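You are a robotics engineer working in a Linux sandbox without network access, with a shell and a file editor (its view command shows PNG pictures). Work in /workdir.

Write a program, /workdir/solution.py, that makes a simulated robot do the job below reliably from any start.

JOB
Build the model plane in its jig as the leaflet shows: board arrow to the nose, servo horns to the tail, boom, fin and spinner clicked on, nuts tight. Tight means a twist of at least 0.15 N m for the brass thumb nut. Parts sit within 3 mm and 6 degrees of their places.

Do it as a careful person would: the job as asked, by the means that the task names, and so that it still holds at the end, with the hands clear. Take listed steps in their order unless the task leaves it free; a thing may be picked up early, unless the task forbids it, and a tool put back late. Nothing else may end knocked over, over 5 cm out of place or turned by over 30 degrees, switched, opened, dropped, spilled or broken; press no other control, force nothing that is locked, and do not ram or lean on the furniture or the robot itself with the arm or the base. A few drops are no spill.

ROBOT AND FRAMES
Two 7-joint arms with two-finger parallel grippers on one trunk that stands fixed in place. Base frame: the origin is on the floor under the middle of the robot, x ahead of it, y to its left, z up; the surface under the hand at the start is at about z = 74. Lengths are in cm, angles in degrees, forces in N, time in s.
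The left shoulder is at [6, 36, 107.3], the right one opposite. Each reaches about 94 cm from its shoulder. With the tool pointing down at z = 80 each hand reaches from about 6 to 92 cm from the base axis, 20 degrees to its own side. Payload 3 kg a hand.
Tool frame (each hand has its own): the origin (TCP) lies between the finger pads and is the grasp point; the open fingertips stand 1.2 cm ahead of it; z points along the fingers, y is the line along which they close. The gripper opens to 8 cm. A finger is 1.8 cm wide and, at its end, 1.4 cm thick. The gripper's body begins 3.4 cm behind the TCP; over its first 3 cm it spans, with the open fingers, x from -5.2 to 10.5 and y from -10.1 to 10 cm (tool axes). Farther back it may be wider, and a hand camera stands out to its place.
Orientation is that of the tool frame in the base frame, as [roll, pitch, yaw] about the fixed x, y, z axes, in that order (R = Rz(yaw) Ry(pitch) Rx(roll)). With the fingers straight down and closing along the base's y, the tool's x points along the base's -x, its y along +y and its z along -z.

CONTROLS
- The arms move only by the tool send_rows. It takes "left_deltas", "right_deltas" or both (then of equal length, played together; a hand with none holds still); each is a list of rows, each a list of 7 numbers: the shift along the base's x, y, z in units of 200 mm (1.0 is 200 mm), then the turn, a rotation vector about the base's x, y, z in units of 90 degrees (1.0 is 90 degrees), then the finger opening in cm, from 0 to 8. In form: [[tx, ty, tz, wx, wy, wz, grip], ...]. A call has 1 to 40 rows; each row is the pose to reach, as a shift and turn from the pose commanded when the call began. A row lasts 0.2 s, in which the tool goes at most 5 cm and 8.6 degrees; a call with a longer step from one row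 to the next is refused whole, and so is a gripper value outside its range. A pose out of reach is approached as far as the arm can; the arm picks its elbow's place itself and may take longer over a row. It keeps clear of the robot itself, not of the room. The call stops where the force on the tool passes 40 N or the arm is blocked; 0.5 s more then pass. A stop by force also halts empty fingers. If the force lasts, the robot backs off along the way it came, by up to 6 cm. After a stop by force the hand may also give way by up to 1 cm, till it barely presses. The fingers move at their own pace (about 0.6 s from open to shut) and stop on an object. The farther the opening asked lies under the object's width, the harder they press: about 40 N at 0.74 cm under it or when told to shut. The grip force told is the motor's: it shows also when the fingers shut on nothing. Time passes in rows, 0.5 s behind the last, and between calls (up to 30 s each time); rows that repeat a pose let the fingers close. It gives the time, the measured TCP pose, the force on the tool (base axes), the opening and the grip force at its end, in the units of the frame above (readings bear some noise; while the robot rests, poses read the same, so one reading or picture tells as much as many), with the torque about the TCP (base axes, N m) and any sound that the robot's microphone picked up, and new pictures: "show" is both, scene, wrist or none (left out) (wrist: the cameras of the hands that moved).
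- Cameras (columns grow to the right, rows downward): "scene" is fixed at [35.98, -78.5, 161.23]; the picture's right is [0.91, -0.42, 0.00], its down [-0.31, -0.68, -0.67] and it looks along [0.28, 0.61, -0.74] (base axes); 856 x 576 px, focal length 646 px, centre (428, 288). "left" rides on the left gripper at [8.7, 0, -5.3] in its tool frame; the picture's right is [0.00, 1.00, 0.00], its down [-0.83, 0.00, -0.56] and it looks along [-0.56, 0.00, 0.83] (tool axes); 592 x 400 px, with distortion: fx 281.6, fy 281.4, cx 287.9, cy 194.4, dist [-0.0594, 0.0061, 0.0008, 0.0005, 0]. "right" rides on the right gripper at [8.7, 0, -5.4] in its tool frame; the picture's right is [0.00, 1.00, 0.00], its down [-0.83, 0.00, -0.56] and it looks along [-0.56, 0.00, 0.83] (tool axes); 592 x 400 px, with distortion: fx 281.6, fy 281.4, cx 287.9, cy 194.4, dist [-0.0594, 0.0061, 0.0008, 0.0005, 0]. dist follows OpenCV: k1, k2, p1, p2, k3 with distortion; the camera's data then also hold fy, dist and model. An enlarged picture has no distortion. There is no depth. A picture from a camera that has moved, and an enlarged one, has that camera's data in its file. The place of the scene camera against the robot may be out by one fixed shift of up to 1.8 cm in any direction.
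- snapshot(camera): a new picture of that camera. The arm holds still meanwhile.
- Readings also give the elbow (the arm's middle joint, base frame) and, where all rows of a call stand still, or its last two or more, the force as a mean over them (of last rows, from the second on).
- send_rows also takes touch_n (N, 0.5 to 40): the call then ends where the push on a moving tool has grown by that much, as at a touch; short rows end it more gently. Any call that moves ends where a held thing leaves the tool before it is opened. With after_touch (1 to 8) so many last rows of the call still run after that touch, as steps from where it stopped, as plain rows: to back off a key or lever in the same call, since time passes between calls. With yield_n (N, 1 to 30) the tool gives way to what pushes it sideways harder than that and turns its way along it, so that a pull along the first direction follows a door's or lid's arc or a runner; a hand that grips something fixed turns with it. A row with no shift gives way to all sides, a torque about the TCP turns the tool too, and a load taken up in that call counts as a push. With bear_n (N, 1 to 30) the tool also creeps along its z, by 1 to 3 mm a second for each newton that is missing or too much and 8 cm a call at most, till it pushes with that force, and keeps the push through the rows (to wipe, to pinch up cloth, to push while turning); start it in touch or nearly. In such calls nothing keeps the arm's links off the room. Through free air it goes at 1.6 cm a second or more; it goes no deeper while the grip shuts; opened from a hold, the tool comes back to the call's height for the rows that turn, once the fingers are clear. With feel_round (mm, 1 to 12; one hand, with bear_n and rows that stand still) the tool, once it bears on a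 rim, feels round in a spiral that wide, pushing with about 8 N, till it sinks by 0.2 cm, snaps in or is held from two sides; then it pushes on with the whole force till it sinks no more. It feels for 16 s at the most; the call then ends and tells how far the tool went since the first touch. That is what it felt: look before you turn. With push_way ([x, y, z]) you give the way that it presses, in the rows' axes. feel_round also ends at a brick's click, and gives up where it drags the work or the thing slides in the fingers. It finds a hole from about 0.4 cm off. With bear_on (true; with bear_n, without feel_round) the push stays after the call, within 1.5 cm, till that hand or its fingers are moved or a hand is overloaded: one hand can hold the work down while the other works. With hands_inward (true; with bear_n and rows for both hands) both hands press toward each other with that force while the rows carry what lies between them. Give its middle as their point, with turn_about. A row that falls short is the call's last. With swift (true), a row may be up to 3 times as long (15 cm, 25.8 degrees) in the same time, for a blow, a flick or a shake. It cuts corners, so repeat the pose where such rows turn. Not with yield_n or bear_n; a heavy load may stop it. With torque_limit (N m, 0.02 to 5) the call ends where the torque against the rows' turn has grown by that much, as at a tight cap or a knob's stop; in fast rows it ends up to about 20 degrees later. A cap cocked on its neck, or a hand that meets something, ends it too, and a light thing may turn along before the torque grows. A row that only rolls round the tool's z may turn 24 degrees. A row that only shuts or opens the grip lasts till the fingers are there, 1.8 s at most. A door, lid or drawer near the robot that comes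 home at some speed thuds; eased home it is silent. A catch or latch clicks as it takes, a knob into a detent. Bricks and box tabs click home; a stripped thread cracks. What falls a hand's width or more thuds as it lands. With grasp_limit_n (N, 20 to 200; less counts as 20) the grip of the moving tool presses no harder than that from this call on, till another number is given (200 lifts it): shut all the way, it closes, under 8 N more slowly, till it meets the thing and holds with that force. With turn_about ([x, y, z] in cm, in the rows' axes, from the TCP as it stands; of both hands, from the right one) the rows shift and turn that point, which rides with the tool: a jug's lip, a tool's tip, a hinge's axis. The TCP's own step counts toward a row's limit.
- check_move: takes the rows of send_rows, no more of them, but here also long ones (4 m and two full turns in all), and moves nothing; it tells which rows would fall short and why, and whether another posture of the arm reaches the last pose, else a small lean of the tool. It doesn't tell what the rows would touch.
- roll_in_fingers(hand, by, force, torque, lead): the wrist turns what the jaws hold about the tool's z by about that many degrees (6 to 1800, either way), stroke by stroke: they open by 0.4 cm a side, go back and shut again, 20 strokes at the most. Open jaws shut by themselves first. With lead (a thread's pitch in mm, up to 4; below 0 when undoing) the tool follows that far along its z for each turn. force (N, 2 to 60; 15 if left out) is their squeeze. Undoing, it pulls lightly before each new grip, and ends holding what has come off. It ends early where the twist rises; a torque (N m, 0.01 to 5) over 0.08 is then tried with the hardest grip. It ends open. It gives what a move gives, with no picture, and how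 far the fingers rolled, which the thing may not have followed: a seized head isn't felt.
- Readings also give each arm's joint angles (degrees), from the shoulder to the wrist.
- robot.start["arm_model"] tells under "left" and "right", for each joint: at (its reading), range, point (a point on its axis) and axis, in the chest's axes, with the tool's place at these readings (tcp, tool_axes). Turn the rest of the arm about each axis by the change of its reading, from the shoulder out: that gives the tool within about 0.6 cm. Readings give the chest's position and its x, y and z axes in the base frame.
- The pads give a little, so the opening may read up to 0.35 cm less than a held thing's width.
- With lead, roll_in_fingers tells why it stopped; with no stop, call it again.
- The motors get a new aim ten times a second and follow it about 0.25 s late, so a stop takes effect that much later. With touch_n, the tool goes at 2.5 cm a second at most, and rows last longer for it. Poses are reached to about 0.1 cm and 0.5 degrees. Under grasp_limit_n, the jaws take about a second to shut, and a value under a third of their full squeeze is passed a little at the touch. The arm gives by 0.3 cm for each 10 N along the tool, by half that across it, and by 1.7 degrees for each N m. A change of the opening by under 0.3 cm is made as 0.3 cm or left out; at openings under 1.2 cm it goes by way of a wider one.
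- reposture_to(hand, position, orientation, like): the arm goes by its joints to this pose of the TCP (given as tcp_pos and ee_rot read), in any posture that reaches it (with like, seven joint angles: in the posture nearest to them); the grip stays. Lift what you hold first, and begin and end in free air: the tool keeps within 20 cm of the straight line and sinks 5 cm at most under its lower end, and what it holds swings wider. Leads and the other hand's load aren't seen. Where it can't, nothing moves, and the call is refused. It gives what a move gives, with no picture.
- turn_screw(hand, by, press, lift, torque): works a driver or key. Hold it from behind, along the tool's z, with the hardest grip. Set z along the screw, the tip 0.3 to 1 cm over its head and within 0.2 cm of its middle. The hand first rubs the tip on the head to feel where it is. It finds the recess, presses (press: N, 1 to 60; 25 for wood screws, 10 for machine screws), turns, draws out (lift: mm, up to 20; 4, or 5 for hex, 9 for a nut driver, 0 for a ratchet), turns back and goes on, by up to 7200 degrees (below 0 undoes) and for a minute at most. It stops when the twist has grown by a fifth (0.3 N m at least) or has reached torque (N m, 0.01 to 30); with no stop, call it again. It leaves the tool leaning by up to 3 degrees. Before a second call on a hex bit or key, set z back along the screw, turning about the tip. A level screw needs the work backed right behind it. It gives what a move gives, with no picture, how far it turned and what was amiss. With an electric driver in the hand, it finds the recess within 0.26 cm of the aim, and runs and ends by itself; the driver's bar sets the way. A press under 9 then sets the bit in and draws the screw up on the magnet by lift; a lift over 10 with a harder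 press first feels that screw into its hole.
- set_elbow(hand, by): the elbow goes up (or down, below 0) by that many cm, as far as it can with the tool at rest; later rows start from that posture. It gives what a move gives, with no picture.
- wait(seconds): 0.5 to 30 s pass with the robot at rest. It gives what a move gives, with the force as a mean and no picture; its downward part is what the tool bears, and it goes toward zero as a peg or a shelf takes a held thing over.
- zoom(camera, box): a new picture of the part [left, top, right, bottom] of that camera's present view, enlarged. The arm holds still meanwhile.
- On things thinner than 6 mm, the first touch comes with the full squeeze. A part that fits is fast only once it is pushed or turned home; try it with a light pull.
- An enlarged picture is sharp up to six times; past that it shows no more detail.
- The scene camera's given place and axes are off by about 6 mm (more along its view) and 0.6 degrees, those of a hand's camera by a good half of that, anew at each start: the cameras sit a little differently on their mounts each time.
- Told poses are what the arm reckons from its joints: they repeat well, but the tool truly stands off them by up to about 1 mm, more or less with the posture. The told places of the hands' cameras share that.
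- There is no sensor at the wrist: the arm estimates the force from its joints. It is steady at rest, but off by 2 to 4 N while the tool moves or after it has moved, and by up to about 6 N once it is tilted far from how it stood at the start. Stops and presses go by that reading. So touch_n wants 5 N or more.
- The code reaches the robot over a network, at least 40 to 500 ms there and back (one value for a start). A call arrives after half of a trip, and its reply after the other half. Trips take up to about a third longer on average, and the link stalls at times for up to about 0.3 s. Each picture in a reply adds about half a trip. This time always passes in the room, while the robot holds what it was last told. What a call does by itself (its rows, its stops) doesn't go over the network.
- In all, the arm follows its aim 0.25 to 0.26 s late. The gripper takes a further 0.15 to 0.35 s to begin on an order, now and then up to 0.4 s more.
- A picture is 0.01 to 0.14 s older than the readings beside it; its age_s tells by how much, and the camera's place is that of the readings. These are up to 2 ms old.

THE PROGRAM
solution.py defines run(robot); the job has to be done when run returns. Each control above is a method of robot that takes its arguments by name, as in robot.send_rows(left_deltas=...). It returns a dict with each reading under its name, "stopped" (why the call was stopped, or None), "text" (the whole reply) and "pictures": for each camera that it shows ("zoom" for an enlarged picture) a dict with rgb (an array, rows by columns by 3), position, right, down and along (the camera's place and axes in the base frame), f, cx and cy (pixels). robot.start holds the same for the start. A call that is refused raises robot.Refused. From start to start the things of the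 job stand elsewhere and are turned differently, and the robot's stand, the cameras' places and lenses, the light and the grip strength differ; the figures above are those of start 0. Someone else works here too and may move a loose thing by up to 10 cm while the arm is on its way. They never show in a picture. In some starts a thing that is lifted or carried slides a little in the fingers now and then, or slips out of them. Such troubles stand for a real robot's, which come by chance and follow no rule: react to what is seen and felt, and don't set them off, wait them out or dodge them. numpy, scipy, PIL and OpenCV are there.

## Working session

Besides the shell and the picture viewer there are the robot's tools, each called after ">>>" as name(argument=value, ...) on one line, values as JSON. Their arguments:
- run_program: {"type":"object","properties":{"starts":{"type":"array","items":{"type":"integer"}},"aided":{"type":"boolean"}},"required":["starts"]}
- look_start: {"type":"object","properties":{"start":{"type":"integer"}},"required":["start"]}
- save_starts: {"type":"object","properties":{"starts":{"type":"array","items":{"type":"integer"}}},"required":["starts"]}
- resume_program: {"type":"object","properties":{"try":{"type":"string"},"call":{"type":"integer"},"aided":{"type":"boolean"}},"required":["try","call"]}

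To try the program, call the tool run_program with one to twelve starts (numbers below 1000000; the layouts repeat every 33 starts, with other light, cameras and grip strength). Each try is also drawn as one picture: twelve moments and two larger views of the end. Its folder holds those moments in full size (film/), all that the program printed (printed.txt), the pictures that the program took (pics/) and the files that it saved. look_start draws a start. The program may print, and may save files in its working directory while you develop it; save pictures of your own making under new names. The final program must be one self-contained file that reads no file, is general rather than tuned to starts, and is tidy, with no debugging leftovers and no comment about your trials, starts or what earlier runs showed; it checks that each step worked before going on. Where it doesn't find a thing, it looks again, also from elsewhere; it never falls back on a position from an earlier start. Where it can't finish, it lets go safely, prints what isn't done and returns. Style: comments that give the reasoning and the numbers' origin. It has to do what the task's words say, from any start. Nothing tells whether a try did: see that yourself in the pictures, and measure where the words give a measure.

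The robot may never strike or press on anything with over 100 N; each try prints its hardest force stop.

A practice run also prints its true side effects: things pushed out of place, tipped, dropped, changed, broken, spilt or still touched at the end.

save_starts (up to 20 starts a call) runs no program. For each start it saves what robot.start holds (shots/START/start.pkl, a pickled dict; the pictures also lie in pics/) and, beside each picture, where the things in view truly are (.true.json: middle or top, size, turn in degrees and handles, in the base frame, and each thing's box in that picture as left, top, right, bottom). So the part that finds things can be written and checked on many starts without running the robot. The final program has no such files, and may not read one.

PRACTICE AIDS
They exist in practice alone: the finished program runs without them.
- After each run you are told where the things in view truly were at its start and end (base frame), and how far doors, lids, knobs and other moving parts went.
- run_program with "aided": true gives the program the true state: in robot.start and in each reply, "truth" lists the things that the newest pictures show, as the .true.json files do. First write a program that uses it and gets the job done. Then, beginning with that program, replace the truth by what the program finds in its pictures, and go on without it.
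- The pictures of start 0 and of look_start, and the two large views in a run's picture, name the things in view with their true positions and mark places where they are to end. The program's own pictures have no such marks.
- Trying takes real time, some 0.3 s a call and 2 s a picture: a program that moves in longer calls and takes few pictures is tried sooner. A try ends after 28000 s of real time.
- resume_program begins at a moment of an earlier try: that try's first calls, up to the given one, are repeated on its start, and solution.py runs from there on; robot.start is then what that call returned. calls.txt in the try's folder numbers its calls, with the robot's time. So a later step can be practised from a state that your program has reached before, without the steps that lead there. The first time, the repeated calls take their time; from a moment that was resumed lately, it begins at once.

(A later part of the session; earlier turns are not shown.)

>>> run_program(starts=[132,133,134,135,136,137,139,140,148,151,153,154])

```text
start 132: the program ran to its end; ended at 1394 s after 722 calls; force stops 0; side effects: none; picture: runs/039_start132/film.png
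truly, at the start (base frame, cm): yellow battery middle [73.1, 44.2, 75.1], turned 67.0 degrees; purple receiver middle [49.3, 9.9, 74.9], turned 133.0 degrees; tail servo middle [44.5, 18.1, 75.8], turned 86.0 degrees; tail servo middle [56.6, 8.2, 75.8], turned -89.0 degrees; blue spacer middle [41.4, 38.0, 74.6], turned 119.0 degrees; blue spacer middle [55.4, 16.9, 74.6], turned -92.0 degrees; blue spacer middle [62.1, 27.9, 74.6], turned -93.0 degrees; blue spacer middle [76.4, 3.4, 74.6], turned 18.0 degrees; controller board middle [71.4, -16.9, 74.5], turned 46.0 degrees; cardboard tailplane middle [51.5, 30.3, 74.6], turned -92.0 degrees; green-tipped wing middle [60.5, -47.7, 75.5], turned 29.0 degrees; red-tipped wing middle [79.5, -40.8, 75.5], turned -157.0 degrees; wing bridge middle [82.0, -24.0, 74.4], turned 7.0 degrees; red motor middle [47.4, -1.9, 76.7], turned 107.0 degrees; small propeller middle [85.0, 30.2, 74.5], turned -151.0 degrees; tail boom middle [67.9, 11.5, 75.9], turned -88.0 degrees
truly, at the end (base frame, cm): yellow battery middle [62.0, -17.7, 82.0], turned 90.0 degrees; purple receiver middle [62.0, 1.9, 81.8], turned 90.0 degrees; tail servo middle [63.6, -2.4, 82.7], turned -90.0 degrees; tail servo middle [60.3, -2.4, 82.7], turned -90.0 degrees; controller board middle [62.0, -8.5, 82.7], turned -90.0 degrees; green-tipped wing middle [50.2, -9.4, 82.9], turned -91.0 degrees; red-tipped wing middle [73.8, -9.6, 82.9], turned -90.0 degrees; wing bridge middle [62.1, -12.5, 84.8], turned 90.0 degrees; red motor middle [62.0, -24.3, 82.8], turned 180.0 degrees; small propeller middle [62.0, -25.4, 82.7], turned 179.0 degrees; tail boom middle [62.0, 13.6, 83.3], turned -90.0 degrees; cardboard fin middle [61.9, 20.7, 88.0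], turned -89.0 degrees; brass thumb nut middle [56.5, -12.5, 85.8], turned -31.0 degrees; brass thumb nut middle [67.5, -12.5, 85.8], turned -37.0 degrees; white spinner middle [62.0, -27.4, 82.8], turned 0.0 degrees
battery: it isn't where it was
thumb nut: it has slipped out of the fingers
propeller: it has slipped out of the fingers
The plane is built.
722 calls, sim 1394 s, real 1792 s

start 133: the program ran to its end; ended at 1372 s after 647 calls; force stops 0; side effects: none; picture: runs/039_start133/film.png
truly, at the start (base frame, cm): yellow battery middle [44.5, 23.7, 75.1], turned 174.0 degrees; purple receiver middle [81.7, 24.9, 74.9], turned -25.0 degrees; tail servo middle [47.8, 39.2, 75.8], turned -45.0 degrees; tail servo middle [69.1, 24.1, 75.8], turned 67.0 degrees; blue spacer middle [51.6, 25.1, 74.6], turned 78.0 degrees; blue spacer middle [52.3, 17.1, 74.6], turned 59.0 degrees; blue spacer middle [51.2, 10.0, 74.6], turned -142.0 degrees; blue spacer middle [50.1, 29.3, 74.6], turned -15.0 degrees; controller board middle [60.8, -39.4, 74.5], turned -91.0 degrees; cardboard tailplane middle [54.1, 50.9, 74.6], turned 45.0 degrees; green-tipped wing middle [37.0, -7.2, 75.5], turned -92.0 degrees; red-tipped wing middle [61.1, -24.1, 75.5], turned -159.0 degrees; wing bridge middle [70.3, 11.6, 74.4], turned 167.0 degrees; red motor middle [44.9, -19.8, 76.7], turned 155.0 degrees; small propeller middle [80.4, 42.5, 74.5], turned 139.0 degrees; tail boom middle [62.6, 34.0, 75.0], turned 23.0 degrees
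truly, at the end (base frame, cm): yellow battery middle [62.0, -7.7, 82.0], turned -90.0 degrees; purple receiver middle [62.1, 11.9, 81.8], turned -90.0 degrees; tail servo middle [63.7, 7.6, 82.7], turned -90.0 degrees; tail servo middle [60.4, 7.6, 82.7], turned -90.0 degrees; blue spacer middle [63.9, -0.3, 81.5], turned -116.0 degrees; blue spacer middle [60.2, -0.3, 81.5], turned 38.0 degrees; controller board middle [62.0, 1.5, 82.7], turned -90.0 degrees; cardboard tailplane middle [62.1, 30.3, 83.4], turned -90.0 degrees; green-tipped wing middle [50.2, 0.5, 82.9], turned -90.0 degrees; red-tipped wing middle [73.8, 0.4, 82.9], turned -90.0 degrees; wing bridge middle [62.0, -2.5, 84.8], turned -90.0 degrees; red motor middle [62.1, -14.2, 82.8], turned 90.0 degrees; small propeller middle [62.1, -15.4, 82.7], turned 161.0 degrees; tail boom middle [62.0, 23.6, 83.3], turned -90.0 degrees; cardboard fin middle [62.1, 30.7, 88.0], turned -90.0 degrees; brass thumb nut middle [56.5, -2.5, 85.8], turned 165.0 degrees
REFUSED reposture_to it found no way there; nothing moved
The plane is built.
646 calls, sim 1372 s, real 1646 s

start 134: the program ran to its end; ended at 1232 s after 669 calls; force stops 0; side effects: none; picture: runs/039_start134/film.png
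truly, at the start (base frame, cm): yellow battery middle [63.2, 36.3, 75.1], turned 150.0 degrees; purple receiver middle [86.1, 31.1, 74.9], turned -164.0 degrees; tail servo middle [52.7, 13.7, 75.8], turned -65.0 degrees; tail servo middle [52.6, 52.1, 75.8], turned 159.0 degrees; blue spacer middle [49.4, 19.8, 74.6], turned 113.0 degrees; blue spacer middle [83.9, 20.3, 74.6], turned 163.0 degrees; blue spacer middle [64.9, 29.3, 74.6], turned 132.0 degrees; controller board middle [63.9, -26.7, 74.5], turned 167.0 degrees; cardboard tailplane middle [69.6, 8.0, 74.6], turned 3.0 degrees; green-tipped wing middle [57.4, -46.6, 75.5], turned -109.0 degrees; red-tipped wing middle [77.4, -22.0, 75.5], turned -3.0 degrees; wing bridge middle [76.0, 17.6, 74.4], turned 1.0 degrees; red motor middle [51.6, -17.4, 76.7], turned -39.0 degrees; small propeller middle [79.1, 36.8, 74.5], turned -101.0 degrees; tail boom middle [83.0, 1.1, 75.0], turned 95.0 degrees; cardboard fin middle [76.6, -37.5, 74.6], turned -44.0 degrees
truly, at the end (base frame, cm): yellow battery middle [62.1, -12.7, 82.0], turned 90.0 degrees; purple receiver middle [62.0, 6.9, 81.8], turned -90.0 degrees; tail servo middle [60.3, 2.6, 82.7], turned -90.0 degrees; tail servo middle [63.7, 2.6, 82.7], turned -90.0 degrees; blue spacer middle [63.8, -5.3, 81.5], turned -126.0 degrees; controller board middle [62.0, -3.4, 82.7], turned -89.0 degrees; cardboard tailplane middle [62.0, 25.3, 83.4], turned -90.0 degrees; green-tipped wing middle [50.2, -4.5, 82.9], turned -90.0 degrees; red-tipped wing middle [73.8, -4.5, 82.9], turned -90.0 degrees; wing bridge middle [62.0, -7.5, 84.8], turned 90.0 degrees; red motor middle [62.1, -19.2, 82.8], turned -180.0 degrees; small propeller middle [62.1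, -20.4, 82.7], turned -175.0 degrees; tail boom middle [62.0, 18.6, 83.3], turned -90.0 degrees; cardboard fin middle [62.0, 25.7, 88.0], turned -89.0 degrees; brass thumb nut middle [56.5, -7.5, 85.8], turned -83.0 degrees; brass thumb nut middle [67.5, -7.5, 85.8], turned -176.0 degrees
receiver: it isn't where it was
REFUSED reposture_to it found no way there; nothing moved
The plane is built.
668 calls, sim 1232 s, real 1549 s

start 135: the program ran to its end; ended at 1376 s after 648 calls; force stops 0; side effects: none; picture: runs/039_start135/film.png
truly, at the start (base frame, cm): yellow battery middle [59.0, 50.6, 75.1], turned -63.0 degrees; purple receiver middle [45.3, 21.2, 74.9], turned -129.0 degrees; tail servo middle [68.1, 48.9, 75.8], turned -128.0 degrees; tail servo middle [38.8, 20.4, 75.8], turned 142.0 degrees; blue spacer middle [79.1, 35.6, 74.6], turned 164.0 degrees; blue spacer middle [75.2, 24.7, 74.6], turned 65.0 degrees; blue spacer middle [75.5, 3.5, 74.6], turned -87.0 degrees; blue spacer middle [61.5, -19.6, 74.6], turned 111.0 degrees; controller board middle [65.0, -28.5, 74.5], turned -25.0 degrees; cardboard tailplane middle [60.1, 36.8, 74.6], turned 143.0 degrees; green-tipped wing middle [49.1, -29.0, 75.5], turned -100.0 degrees; red-tipped wing middle [80.8, -22.1, 75.5], turned 32.0 degrees; wing bridge middle [79.2, 19.8, 74.4], turned -1.0 degrees; red motor middle [49.5, 3.6, 76.7], turned -12.0 degrees; small propeller middle [81.2, 47.3, 74.5], turned -60.0 degrees; tail boom middle [92.4, 26.0, 75.0], turned -65.0 degrees
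truly, at the end (base frame, cm): yellow battery middle [67.1, -12.7, 82.0], turned 90.0 degrees; purple receiver middle [67.1, 6.9, 81.8], turned -90.0 degrees; tail servo middle [65.4, 2.6, 82.7], turned -90.0 degrees; tail servo middle [68.8, 2.6, 82.7], turned -90.0 degrees; blue spacer middle [68.9, -5.2, 81.5], turned 19.0 degrees; controller board middle [67.1, -3.5, 82.7], turned -90.0 degrees; cardboard tailplane middle [67.0, 25.4, 83.4], turned -90.0 degrees; green-tipped wing middle [55.3, -4.5, 82.9], turned -91.0 degrees; red-tipped wing middle [78.9, -4.5, 82.9], turned -90.0 degrees; wing bridge middle [67.1, -7.5, 84.8], turned -90.0 degrees; red motor middle [67.1, -19.3, 82.8], turned 90.0 degrees; small propeller middle [67.1, -20.4, 82.7], turned -178.0 degrees; tail boom middle [67.0, 18.6, 83.3], turned -90.0 degrees; cardboard fin middle [67.0, 25.7, 88.0], turned -90.0 degrees; brass thumb nut middle [72.5, -7.5, 85.8], turned 130.0 degrees; brass thumb nut middle [61.5, -7.5, 85.8], turned 146.0 degrees
The plane is built.
648 calls, sim 1376 s, real 1722 s

start 136: the program ran to its end; ended at 1335 s after 675 calls; force stops 0; side effects: none; picture: runs/039_start136/film.png
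truly, at the start (base frame, cm): yellow battery middle [69.5, 43.2, 75.1], turned -130.0 degrees; purple receiver middle [79.2, 12.2, 74.9], turned -3.0 degrees; tail servo middle [47.9, 44.2, 75.8], turned -128.0 degrees; tail servo middle [50.4, 24.7, 75.8], turned 175.0 degrees; blue spacer middle [71.4, 6.8, 74.6], turned 73.0 degrees; blue spacer middle [55.3, 49.2, 74.6], turned -165.0 degrees; blue spacer middle [41.7, -1.7, 74.6], turned 50.0 degrees; blue spacer middle [78.3, 2.8, 74.6], turned -76.0 degrees; controller board middle [71.6, -45.5, 74.5], turned -74.0 degrees; cardboard tailplane middle [92.0, 39.3, 74.6], turned -3.0 degrees; green-tipped wing middle [45.8, -31.7, 75.5], turned 52.0 degrees; red-tipped wing middle [65.8, -27.8, 75.5], turned 84.0 degrees; wing bridge middle [78.1, 25.8, 74.4], turned -23.0 degrees; red motor middle [42.4, -9.7, 76.7], turned 122.0 degrees; small propeller middle [56.8, 34.6, 74.5], turned -110.0 degrees; tail boom middle [71.0, 22.9, 75.9], turned -94.0 degrees
truly, at the end (base frame, cm): yellow battery middle [62.0, -7.6, 82.0], turned -90.0 degrees; purple receiver middle [62.0, 11.9, 81.8], turned 90.0 degrees; tail servo middle [63.7, 7.6, 82.7], turned -90.0 degrees; tail servo middle [60.3, 7.6, 82.7], turned -90.0 degrees; blue spacer middle [60.2, 3.3, 81.5], turned 15.0 degrees; blue spacer middle [60.2, -0.3, 81.5], turned -164.0 degrees; blue spacer middle [63.8, -0.3, 81.5], turned -83.0 degrees; controller board middle [62.0, 1.5, 82.7], turned -91.0 degrees; cardboard tailplane middle [62.2, 30.3, 83.4], turned -91.0 degrees; green-tipped wing middle [50.1, 0.4, 82.9], turned -90.0 degrees; red-tipped wing middle [73.8, 0.5, 82.9], turned -90.0 degrees; wing bridge middle [62.0, -2.5, 84.8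], turned 90.0 degrees; red motor middle [61.9, -14.3, 82.8], turned 90.0 degrees; small propeller middle [61.9, -15.5, 82.7], turned 153.0 degrees; tail boom middle [62.1, 23.6, 83.3], turned -91.0 degrees; cardboard fin middle [62.2, 30.7, 88.0], turned -91.0 degrees
receiver: it has slipped out of the fingers
green-tipped wing: it has slipped out of the fingers
propeller: it has moved a little
The plane is built.
675 calls, sim 1335 s, real 1654 s

start 137: the program ran to its end; ended at 1895 s after 758 calls; force stops 0; side effects: none; picture: runs/039_start137/film.png
truly, at the start (base frame, cm): yellow battery middle [48.4, 21.5, 75.1], turned -3.0 degrees; purple receiver middle [51.0, 47.9, 74.9], turned -169.0 degrees; tail servo middle [64.4, 33.9, 75.8], turned -175.0 degrees; tail servo middle [48.4, 29.3, 75.8], turned 122.0 degrees; blue spacer middle [65.5, 40.8, 74.6], turned 103.0 degrees; blue spacer middle [47.9, -8.8, 74.6], turned -28.0 degrees; blue spacer middle [59.2, 36.7, 74.6], turned -22.0 degrees; blue spacer middle [78.9, 13.9, 74.6], turned -146.0 degrees; controller board middle [65.8, -32.4, 74.5], turned 19.0 degrees; cardboard tailplane middle [59.3, 23.5, 74.6], turned 8.0 degrees; green-tipped wing middle [48.3, -18.6, 75.5], turned -115.0 degrees; red-tipped wing middle [78.1, -24.8, 75.5], turned 175.0 degrees; wing bridge middle [92.1, 35.1, 74.4], turned 37.0 degrees; red motor middle [84.5, -10.9, 76.7], turned -61.0 degrees; small propeller middle [79.6, 5.2, 74.5], turned -155.0 degrees; tail boom middle [77.5, 25.3, 75.0], turned -43.0 degrees
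truly, at the end (base frame, cm): yellow battery middle [67.1, -12.6, 82.0], turned 90.0 degrees; purple receiver middle [67.0, 6.9, 81.8], turned 90.0 degrees; tail servo middle [68.7, 2.6, 82.7], turned -90.0 degrees; tail servo middle [65.3, 2.6, 82.7], turned -90.0 degrees; blue spacer middle [68.8, -5.3, 81.5], turned 176.0 degrees; controller board middle [67.1, -3.5, 82.7], turned -90.0 degrees; cardboard tailplane middle [67.0, 25.3, 83.4], turned -90.0 degrees; green-tipped wing middle [55.2, -4.5, 82.9], turned -90.0 degrees; red-tipped wing middle [78.8, -4.6, 82.9], turned -90.0 degrees; wing bridge middle [67.0, -7.5, 84.8], turned 90.0 degrees; red motor middle [67.1, -19.2, 82.8], turned 90.0 degrees; small propeller middle [67.1, -20.4, 82.7], turned 1.0 degrees; tail boom middle [67.0, 18.6, 83.3], turned -90.0 degrees; cardboard fin middle [67.0, 25.7, 88.0], turned -89.0 degrees; brass thumb nut middle [61.5, -7.5, 85.8], turned 176.0 degrees; brass thumb nut middle [72.5, -7.5, 85.8], turned 18.0 degrees
boom: it has moved a little
boom: it has moved a little
green-tipped wing: it isn't where it was
The plane is built.
758 calls, sim 1894 s, real 2571 s

start 139: the program ran to its end; ended at 1259 s after 666 calls; force stops 0; side effects: none; picture: runs/039_start139/film.png
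truly, at the start (base frame, cm): yellow battery middle [61.6, 40.5, 75.1], turned -74.0 degrees; purple receiver middle [40.7, 22.6, 74.9], turned -87.0 degrees; tail servo middle [53.2, 19.2, 75.8], turned 159.0 degrees; tail servo middle [48.8, 41.5, 75.8], turned -9.0 degrees; blue spacer middle [51.3, 27.5, 74.6], turned -134.0 degrees; blue spacer middle [68.3, 29.4, 74.6], turned 30.0 degrees; blue spacer middle [46.5, 35.6, 74.6], turned 55.0 degrees; blue spacer middle [73.1, 9.6, 74.6], turned 146.0 degrees; controller board middle [39.1, -22.4, 74.5], turned -144.0 degrees; cardboard tailplane middle [77.3, 51.8, 74.6], turned 130.0 degrees; green-tipped wing middle [54.9, -25.5, 75.5], turned -96.0 degrees; red-tipped wing middle [46.4, -42.0, 75.5], turned -178.0 degrees; wing bridge middle [72.9, 28.6, 74.4], turned -1.0 degrees; red motor middle [47.2, -9.1, 76.7], turned 159.0 degrees; small propeller middle [80.0, 24.1, 74.5], turned -115.0 degrees; tail boom middle [75.1, -12.5, 75.0], turned 71.0 degrees
truly, at the end (base frame, cm): yellow battery middle [62.0, -7.7, 82.0], turned -90.0 degrees; purple receiver middle [62.1, 12.0, 81.8], turned 90.0 degrees; tail servo middle [60.4, 7.6, 82.7], turned -90.0 degrees; tail servo middle [63.8, 7.6, 82.7], turned -90.0 degrees; blue spacer middle [63.8, -0.3, 81.5], turned -179.0 degrees; controller board middle [62.1, 1.6, 82.7], turned -90.0 degrees; cardboard tailplane middle [62.1, 30.4, 83.4], turned -90.0 degrees; green-tipped wing middle [50.2, 0.6, 82.9], turned -91.0 degrees; red-tipped wing middle [73.8, 0.4, 82.9], turned -90.0 degrees; wing bridge middle [62.1, -2.4, 84.8], turned 90.0 degrees; red motor middle [62.0, -14.3, 82.8], turned 0.0 degrees; small propeller middle [62.0, -15.4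, 82.7], turned -29.0 degrees; tail boom middle [62.1, 23.6, 83.3], turned -90.0 degrees; cardboard fin middle [62.1, 30.7, 88.0], turned -90.0 degrees; brass thumb nut middle [67.5, -2.5, 85.8], turned -168.0 degrees; brass thumb nut middle [56.5, -2.5, 85.8], turned -41.0 degrees
REFUSED reposture_to it found no way there; nothing moved
REFUSED reposture_to it found no way there; nothing moved
The plane is built.
664 calls, sim 1259 s, real 1580 s

start 140: the program ran to its end; ended at 1716 s after 769 calls; force stops 0; side effects: none; picture: runs/039_start140/film.png
truly, at the start (base frame, cm): yellow battery middle [77.0, 32.6, 75.1], turned 142.0 degrees; purple receiver middle [39.6, 13.1, 74.9], turned -54.0 degrees; tail servo middle [49.3, 48.8, 75.8], turned -153.0 degrees; tail servo middle [39.5, 20.1, 75.8], turned -18.0 degrees; blue spacer middle [54.5, 26.1, 74.6], turned 38.0 degrees; blue spacer middle [51.3, 55.9, 74.6], turned -96.0 degrees; blue spacer middle [37.1, 34.4, 74.6], turned 109.0 degrees; blue spacer middle [68.9, 30.3, 74.6], turned 50.0 degrees; controller board middle [50.2, -31.8, 74.5], turned -111.0 degrees; cardboard tailplane middle [64.1, 44.7, 74.6], turned -45.0 degrees; green-tipped wing middle [46.9, -11.7, 75.5], turned -116.0 degrees; red-tipped wing middle [63.2, -43.6, 75.5], turned -168.0 degrees; wing bridge middle [80.3, 2.1, 74.4], turned 18.0 degrees; red motor middle [69.3, -6.1, 76.7], turned -117.0 degrees; small propeller middle [82.2, 47.8, 74.5], turned 165.0 degrees; tail boom middle [70.7, 13.9, 75.0], turned -63.0 degrees
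truly, at the end (base frame, cm): yellow battery middle [61.9, -7.7, 82.0], turned 90.0 degrees; purple receiver middle [62.0, 11.9, 81.8], turned -90.0 degrees; tail servo middle [63.7, 7.6, 82.7], turned -90.0 degrees; tail servo middle [60.3, 7.6, 82.7], turned -90.0 degrees; blue spacer middle [63.8, -0.3, 81.5], turned 136.0 degrees; blue spacer middle [60.2, -0.3, 81.5], turned -89.0 degrees; controller board middle [62.0, 1.5, 82.7], turned -91.0 degrees; cardboard tailplane middle [62.1, 30.3, 83.4], turned -90.0 degrees; green-tipped wing middle [50.2, 0.6, 82.9], turned -91.0 degrees; red-tipped wing middle [73.8, 0.4, 82.9], turned -90.0 degrees; wing bridge middle [62.0, -2.5, 84.8], turned 90.0 degrees; red motor middle [61.9, -14.3, 82.8], turned -90.0 degrees; small propeller middle [61.9, -15.4, 82.7], turned -1.0 degrees; tail boom middle [62.1, 23.6, 83.3], turned -90.0 degrees; cardboard fin middle [62.1, 30.7, 88.0], turned -89.0 degrees; brass thumb nut middle [56.5, -2.5, 85.8], turned 146.0 degrees
motor: it isn't where it was
REFUSED reposture_to it found no way there; nothing moved
REFUSED reposture_to it found no way there; nothing moved
REFUSED reposture_to it found no way there; nothing moved
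REFUSED reposture_to it found no way there; nothing moved
thumb nut: the left arm refused reposture_to: it found no way there; nothing moved
spinner: it doesn't show in its place
The plane is built.
765 calls, sim 1716 s, real 2105 s

start 148: the program ran to its end; ended at 1454 s after 637 calls; force stops 0; side effects: none; picture: runs/039_start148/film.png
truly, at the start (base frame, cm): yellow battery middle [60.2, 35.7, 75.1], turned -88.0 degrees; purple receiver middle [77.6, 51.1, 74.9], turned -53.0 degrees; tail servo middle [52.0, 33.0, 75.8], turned -136.0 degrees; tail servo middle [78.8, 27.3, 75.8], turned -171.0 degrees; blue spacer middle [44.0, 18.7, 74.6], turned -12.0 degrees; blue spacer middle [68.8, 40.4, 74.6], turned 130.0 degrees; blue spacer middle [47.6, -15.0, 74.6], turned 118.0 degrees; blue spacer middle [62.3, 42.0, 74.6], turned -46.0 degrees; controller board middle [71.5, -33.1, 74.5], turned 22.0 degrees; cardboard tailplane middle [37.1, 42.3, 74.6], turned 26.0 degrees; green-tipped wing middle [46.7, -43.3, 75.5], turned -23.0 degrees; red-tipped wing middle [73.0, -19.7, 75.5], turned -44.0 degrees; wing bridge middle [75.7, 6.8, 74.4], turned -93.0 degrees; red motor middle [57.5, -26.7, 76.7], turned -89.0 degrees; small propeller middle [73.9, 39.4, 74.5], turned -104.0 degrees; tail boom middle [70.0, 20.6, 75.9], turned -88.0 degrees
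truly, at the end (base frame, cm): yellow battery middle [62.0, -12.7, 82.0], turned -90.0 degrees; purple receiver middle [62.0, 7.0, 81.8], turned 90.0 degrees; tail servo middle [63.7, 2.6, 82.7], turned -90.0 degrees; tail servo middle [60.3, 2.6, 82.7], turned -90.0 degrees; blue spacer middle [63.8, -5.2, 81.5], turned 40.0 degrees; controller board middle [62.0, -3.5, 82.7], turned -90.0 degrees; cardboard tailplane middle [62.1, 25.3, 83.4], turned -90.0 degrees; green-tipped wing middle [50.2, -4.5, 82.9], turned -90.0 degrees; red-tipped wing middle [73.8, -4.6, 82.9], turned -90.0 degrees; wing bridge middle [62.1, -7.5, 84.8], turned 90.0 degrees; red motor middle [62.1, -19.2, 82.8], turned -90.0 degrees; small propeller middle [62.1, -20.4, 82.7], turned 175.0 degrees; tail boom middle [62.1, 18.6, 83.3], turned -90.0 degrees; cardboard fin middle [62.1, 25.7, 88.0], turned -90.0 degrees; brass thumb nut middle [67.5, -7.5, 85.8], turned 77.0 degrees; brass thumb nut middle [56.5, -7.5, 85.8], turned 25.0 degrees
REFUSED reposture_to it found no way there; nothing moved
spinner: it has moved a little
The plane is built.
636 calls, sim 1453 s, real 1722 s

start 151: the program ran to its end; ended at 1721 s after 773 calls; force stops 0; side effects: none; picture: runs/039_start151/film.png
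truly, at the start (base frame, cm): yellow battery middle [48.7, 11.2, 75.1], turned 168.0 degrees; purple receiver middle [81.0, 13.7, 74.9], turned -180.0 degrees; tail servo middle [30.9, -10.3, 75.8], turned 41.0 degrees; tail servo middle [69.1, 40.2, 75.8], turned -88.0 degrees; blue spacer middle [55.4, 15.5, 74.6], turned 101.0 degrees; blue spacer middle [79.1, -2.5, 74.6], turned 48.0 degrees; blue spacer middle [73.5, 11.4, 74.6], turned 42.0 degrees; blue spacer middle [63.1, 23.9, 74.6], turned -130.0 degrees; controller board middle [68.4, -56.8, 74.5], turned -80.0 degrees; cardboard tailplane middle [49.0, 22.0, 74.6], turned -78.0 degrees; green-tipped wing middle [46.1, -50.0, 75.5], turned 149.0 degrees; red-tipped wing middle [76.6, -29.8, 75.5], turned -91.0 degrees; wing bridge middle [76.2, -7.9, 74.4], turned 105.0 degrees; red motor middle [64.4, -40.2, 76.7], turned 88.0 degrees; small propeller middle [78.7, 27.4, 74.5], turned -119.0 degrees; tail boom middle [48.2, -6.0, 75.0], turned -170.0 degrees
truly, at the end (base frame, cm): yellow battery middle [62.0, -22.7, 82.0], turned -90.0 degrees; purple receiver middle [62.0, -3.0, 81.8], turned 90.0 degrees; tail servo middle [60.3, -7.4, 82.7], turned -90.0 degrees; tail servo middle [63.7, -7.3, 82.7], turned -90.0 degrees; controller board middle [62.0, -13.4, 82.7], turned -90.0 degrees; cardboard tailplane middle [62.1, 15.4, 83.4], turned -90.0 degrees; green-tipped wing middle [50.2, -14.5, 82.9], turned -90.0 degrees; red-tipped wing middle [73.9, -14.5, 82.9], turned -90.0 degrees; wing bridge middle [62.1, -17.5, 84.8], turned 90.0 degrees; red motor middle [62.1, -29.2, 82.8], turned 90.0 degrees; small propeller middle [62.1, -30.4, 82.7], turned -24.0 degrees; tail boom middle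 [62.1, 8.6, 83.3], turned -90.0 degrees; cardboard fin middle [62.1, 15.7, 88.0], turned -91.0 degrees; brass thumb nut middle [56.5, -17.5, 85.8], turned 126.0 degrees; brass thumb nut middle [67.5, -17.5, 85.8], turned 47.0 degrees; white spinner middle [62.1, -32.4, 82.8], turned -179.0 degrees
spacer: it isn't where it was
spacer: it has slipped out of the fingers
spacer: the jaws shut to 0.0 cm, not 1.2 cm
spacer: it isn't where it was
bridge: it has slipped out of the fingers
boom: it has slipped out of the fingers
green-tipped wing: it has slipped out of the fingers
propeller: it has slipped out of the fingers
REFUSED reposture_to it found no way there; nothing moved
The plane is built.
772 calls, sim 1720 s, real 2045 s

start 153: the program ran to its end; ended at 1261 s after 660 calls; force stops 0; side effects: none; picture: runs/039_start153/film.png
truly, at the start (base frame, cm): yellow battery middle [83.2, 35.3, 75.1], turned 121.0 degrees; purple receiver middle [64.8, 45.1, 74.9], turned -175.0 degrees; tail servo middle [65.0, 35.0, 75.8], turned 4.0 degrees; tail servo middle [45.7, 17.8, 75.8], turned 62.0 degrees; blue spacer middle [56.9, 1.7, 74.6], turned 99.0 degrees; blue spacer middle [47.7, 11.7, 74.6], turned -24.0 degrees; blue spacer middle [79.1, 25.6, 74.6], turned 143.0 degrees; blue spacer middle [56.0, 25.1, 74.6], turned -133.0 degrees; controller board middle [54.4, -39.9, 74.5], turned 125.0 degrees; cardboard tailplane middle [49.9, 42.4, 74.6], turned -59.0 degrees; green-tipped wing middle [44.8, -11.2, 75.5], turned -151.0 degrees; red-tipped wing middle [82.4, -15.4, 75.5], turned -8.0 degrees; wing bridge middle [78.3, 7.1, 74.4], turned 5.0 degrees; small propeller middle [85.7, 12.7, 74.5], turned 94.0 degrees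; tail boom middle [73.4, 25.5, 75.9], turned -90.0 degrees; cardboard fin middle [53.3, -28.5, 74.6], turned 42.0 degrees
truly, at the end (base frame, cm): yellow battery middle [67.0, -12.6, 82.0], turned 90.0 degrees; purple receiver middle [67.0, 7.0, 81.8], turned 90.0 degrees; tail servo middle [68.7, 2.6, 82.7], turned -90.0 degrees; tail servo middle [65.3, 2.6, 82.7], turned -90.0 degrees; blue spacer middle [68.8, -5.3, 81.5], turned 68.0 degrees; controller board middle [67.0, -3.5, 82.7], turned -90.0 degrees; cardboard tailplane middle [67.0, 25.3, 83.4], turned -90.0 degrees; green-tipped wing middle [55.1, -4.5, 82.9], turned -90.0 degrees; red-tipped wing middle [78.8, -4.5, 82.9], turned -90.0 degrees; wing bridge middle [67.1, -7.4, 84.8], turned -90.0 degrees; red motor middle [67.0, -19.2, 82.8], turned 90.0 degrees; small propeller middle [67.0, -20.4, 82.7], turned -1.0 degrees; tail boom middle [67.0, 18.6, 83.3], turned -90.0 degrees; cardboard fin middle [67.0, 25.7, 88.0], turned -90.0 degrees; brass thumb nut middle [61.5, -7.5, 85.8], turned -59.0 degrees; brass thumb nut middle [72.5, -7.5, 85.8], turned 111.0 degrees
spacer: it isn't where it was
fin: it has moved a little
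REFUSED reposture_to it found no way there; nothing moved
The plane is built.
659 calls, sim 1261 s, real 1590 s

start 154: the program ran to its end; ended at 1642 s after 702 calls; force stops 0; side effects: none; picture: runs/039_start154/film.png
truly, at the start (base frame, cm): yellow battery middle [70.7, 54.4, 75.1], turned 105.0 degrees; purple receiver middle [59.2, 3.9, 74.9], turned -120.0 degrees; tail servo middle [66.2, 46.1, 75.8], turned 149.0 degrees; tail servo middle [46.3, 43.3, 75.8], turned 21.0 degrees; blue spacer middle [57.4, 15.0, 74.6], turned -81.0 degrees; blue spacer middle [38.6, 16.7, 74.6], turned -59.0 degrees; blue spacer middle [54.1, 3.4, 74.6], turned -11.0 degrees; blue spacer middle [54.7, -17.8, 74.6], turned -39.0 degrees; controller board middle [64.4, -48.0, 74.5], turned 67.0 degrees; cardboard tailplane middle [41.7, 33.0, 74.6], turned -56.0 degrees; green-tipped wing middle [64.6, -34.5, 75.5], turned -68.0 degrees; red-tipped wing middle [79.6, -17.5, 75.5], turned -145.0 degrees; wing bridge middle [75.2, 18.2, 74.4], turned -1.0 degrees; red motor middle [52.2, -50.5, 76.7], turned -9.0 degrees; small propeller middle [82.8, 41.4, 74.5], turned -92.0 degrees; tail boom middle [86.4, 8.2, 75.9], turned -91.0 degrees
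truly, at the end (base frame, cm): yellow battery middle [67.1, -12.6, 82.0], turned -90.0 degrees; purple receiver middle [67.1, 7.0, 81.8], turned 90.0 degrees; tail servo middle [65.4, 2.6, 82.7], turned -90.0 degrees; tail servo middle [68.8, 2.6, 82.7], turned -90.0 degrees; blue spacer middle [68.9, -5.2, 81.5], turned 16.0 degrees; controller board middle [67.1, -3.5, 82.7], turned -89.0 degrees; cardboard tailplane middle [67.1, 25.3, 83.4], turned -90.0 degrees; green-tipped wing middle [55.3, -4.5, 82.9], turned -91.0 degrees; red-tipped wing middle [78.8, -4.5, 82.9], turned -89.0 degrees; wing bridge middle [67.1, -7.5, 84.8], turned -89.0 degrees; red motor middle [67.1, -19.3, 82.8], turned 0.0 degrees; small propeller middle [67.1, -20.4, 82.7], turned 177.0 degrees; tail boom middle [67.0, 18.6, 83.3], turned -90.0 degrees; cardboard fin middle [67.0, 25.7, 88.0], turned -90.0 degrees; brass thumb nut middle [61.5, -7.5, 85.8], turned 134.0 degrees; brass thumb nut middle [72.5, -7.5, 85.8], turned 95.0 degrees
board: it isn't where it was
The plane is built.
702 calls, sim 1642 s, real 1956 s
```

```bash
cd /workdir && ls && ls src dev && wc -l src/*.py && ls runs | tail -15
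```

```text
bak
dev
pics
runs
shots
sims.out
solution.py
src
start0
view
dev:
F23.pkl
base0.py
build.py
c1.py
cal1011.pkl
cal3.pkl
cal3b.pkl
cards.pkl
dv.py
e1.py
e2.py
e3.py
e4.py
e5.py
e6.py
e7.py
ed.py
f1.py
f2.py
f3.py
fus.pkl
g1.py
g10.py
g11.py
g2.py
g3.py
g4.py
g5.py
g6.py
g7.py
g8.py
g9.py
h1.py
h2.py
h3.py
h4.py
h5.py
h6.py
h7.py
jig.pkl
k1.py
k10.py
k11.py
k12.py
k13.py
k14.py
k15.py
k16.py
k17.py
k18.py
k19.py
k2.py
k20.py
k3.py
k4.py
k5.py
k6.py
k7.py
k8.py
k9.py
kin0.py
l11.pkl
lg.py
lg2.sh
lib.py
m1.py
m2.py
m3.py
m4.py
m5.py
m6.py
m7.py
m8.py
m9.py
mont.py
ms.py
p1.py
p2.py
p3.py
p4.py
parts.pkl
pv.py
q1.py
r1.py
r2.py
r3.py
rec.py
resume.py
s1.py
s2.py
s3.py
s4.py
s5.py
s6.py
sf.py
sims.sh
st.py
surveys.txt
t1.py
tail.py
v1.py
v2.py
v3.py
v4.py
x1.py
x2.py

src:
a_geom.py
b_kit.py
c_vision.py
d_find.py
d_kinds.py
e_chain.py
f_arm.py
g_grip.py
h_bench.py
i_plan.py
j_job.py
   224 src/a_geom.py
   167 src/b_kit.py
   256 src/c_vision.py
   127 src/d_find.py
   167 src/d_kinds.py
   128 src/e_chain.py
   209 src/f_arm.py
   108 src/g_grip.py
   291 src/h_bench.py
   456 src/i_plan.py
   487 src/j_job.py
  2620 total
036_start99
037_start85
038_start85
039_start132
039_start133
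039_start134
039_start135
039_start136
039_start137
039_start139
039_start140
039_start148
039_start151
039_start153
039_start154
```

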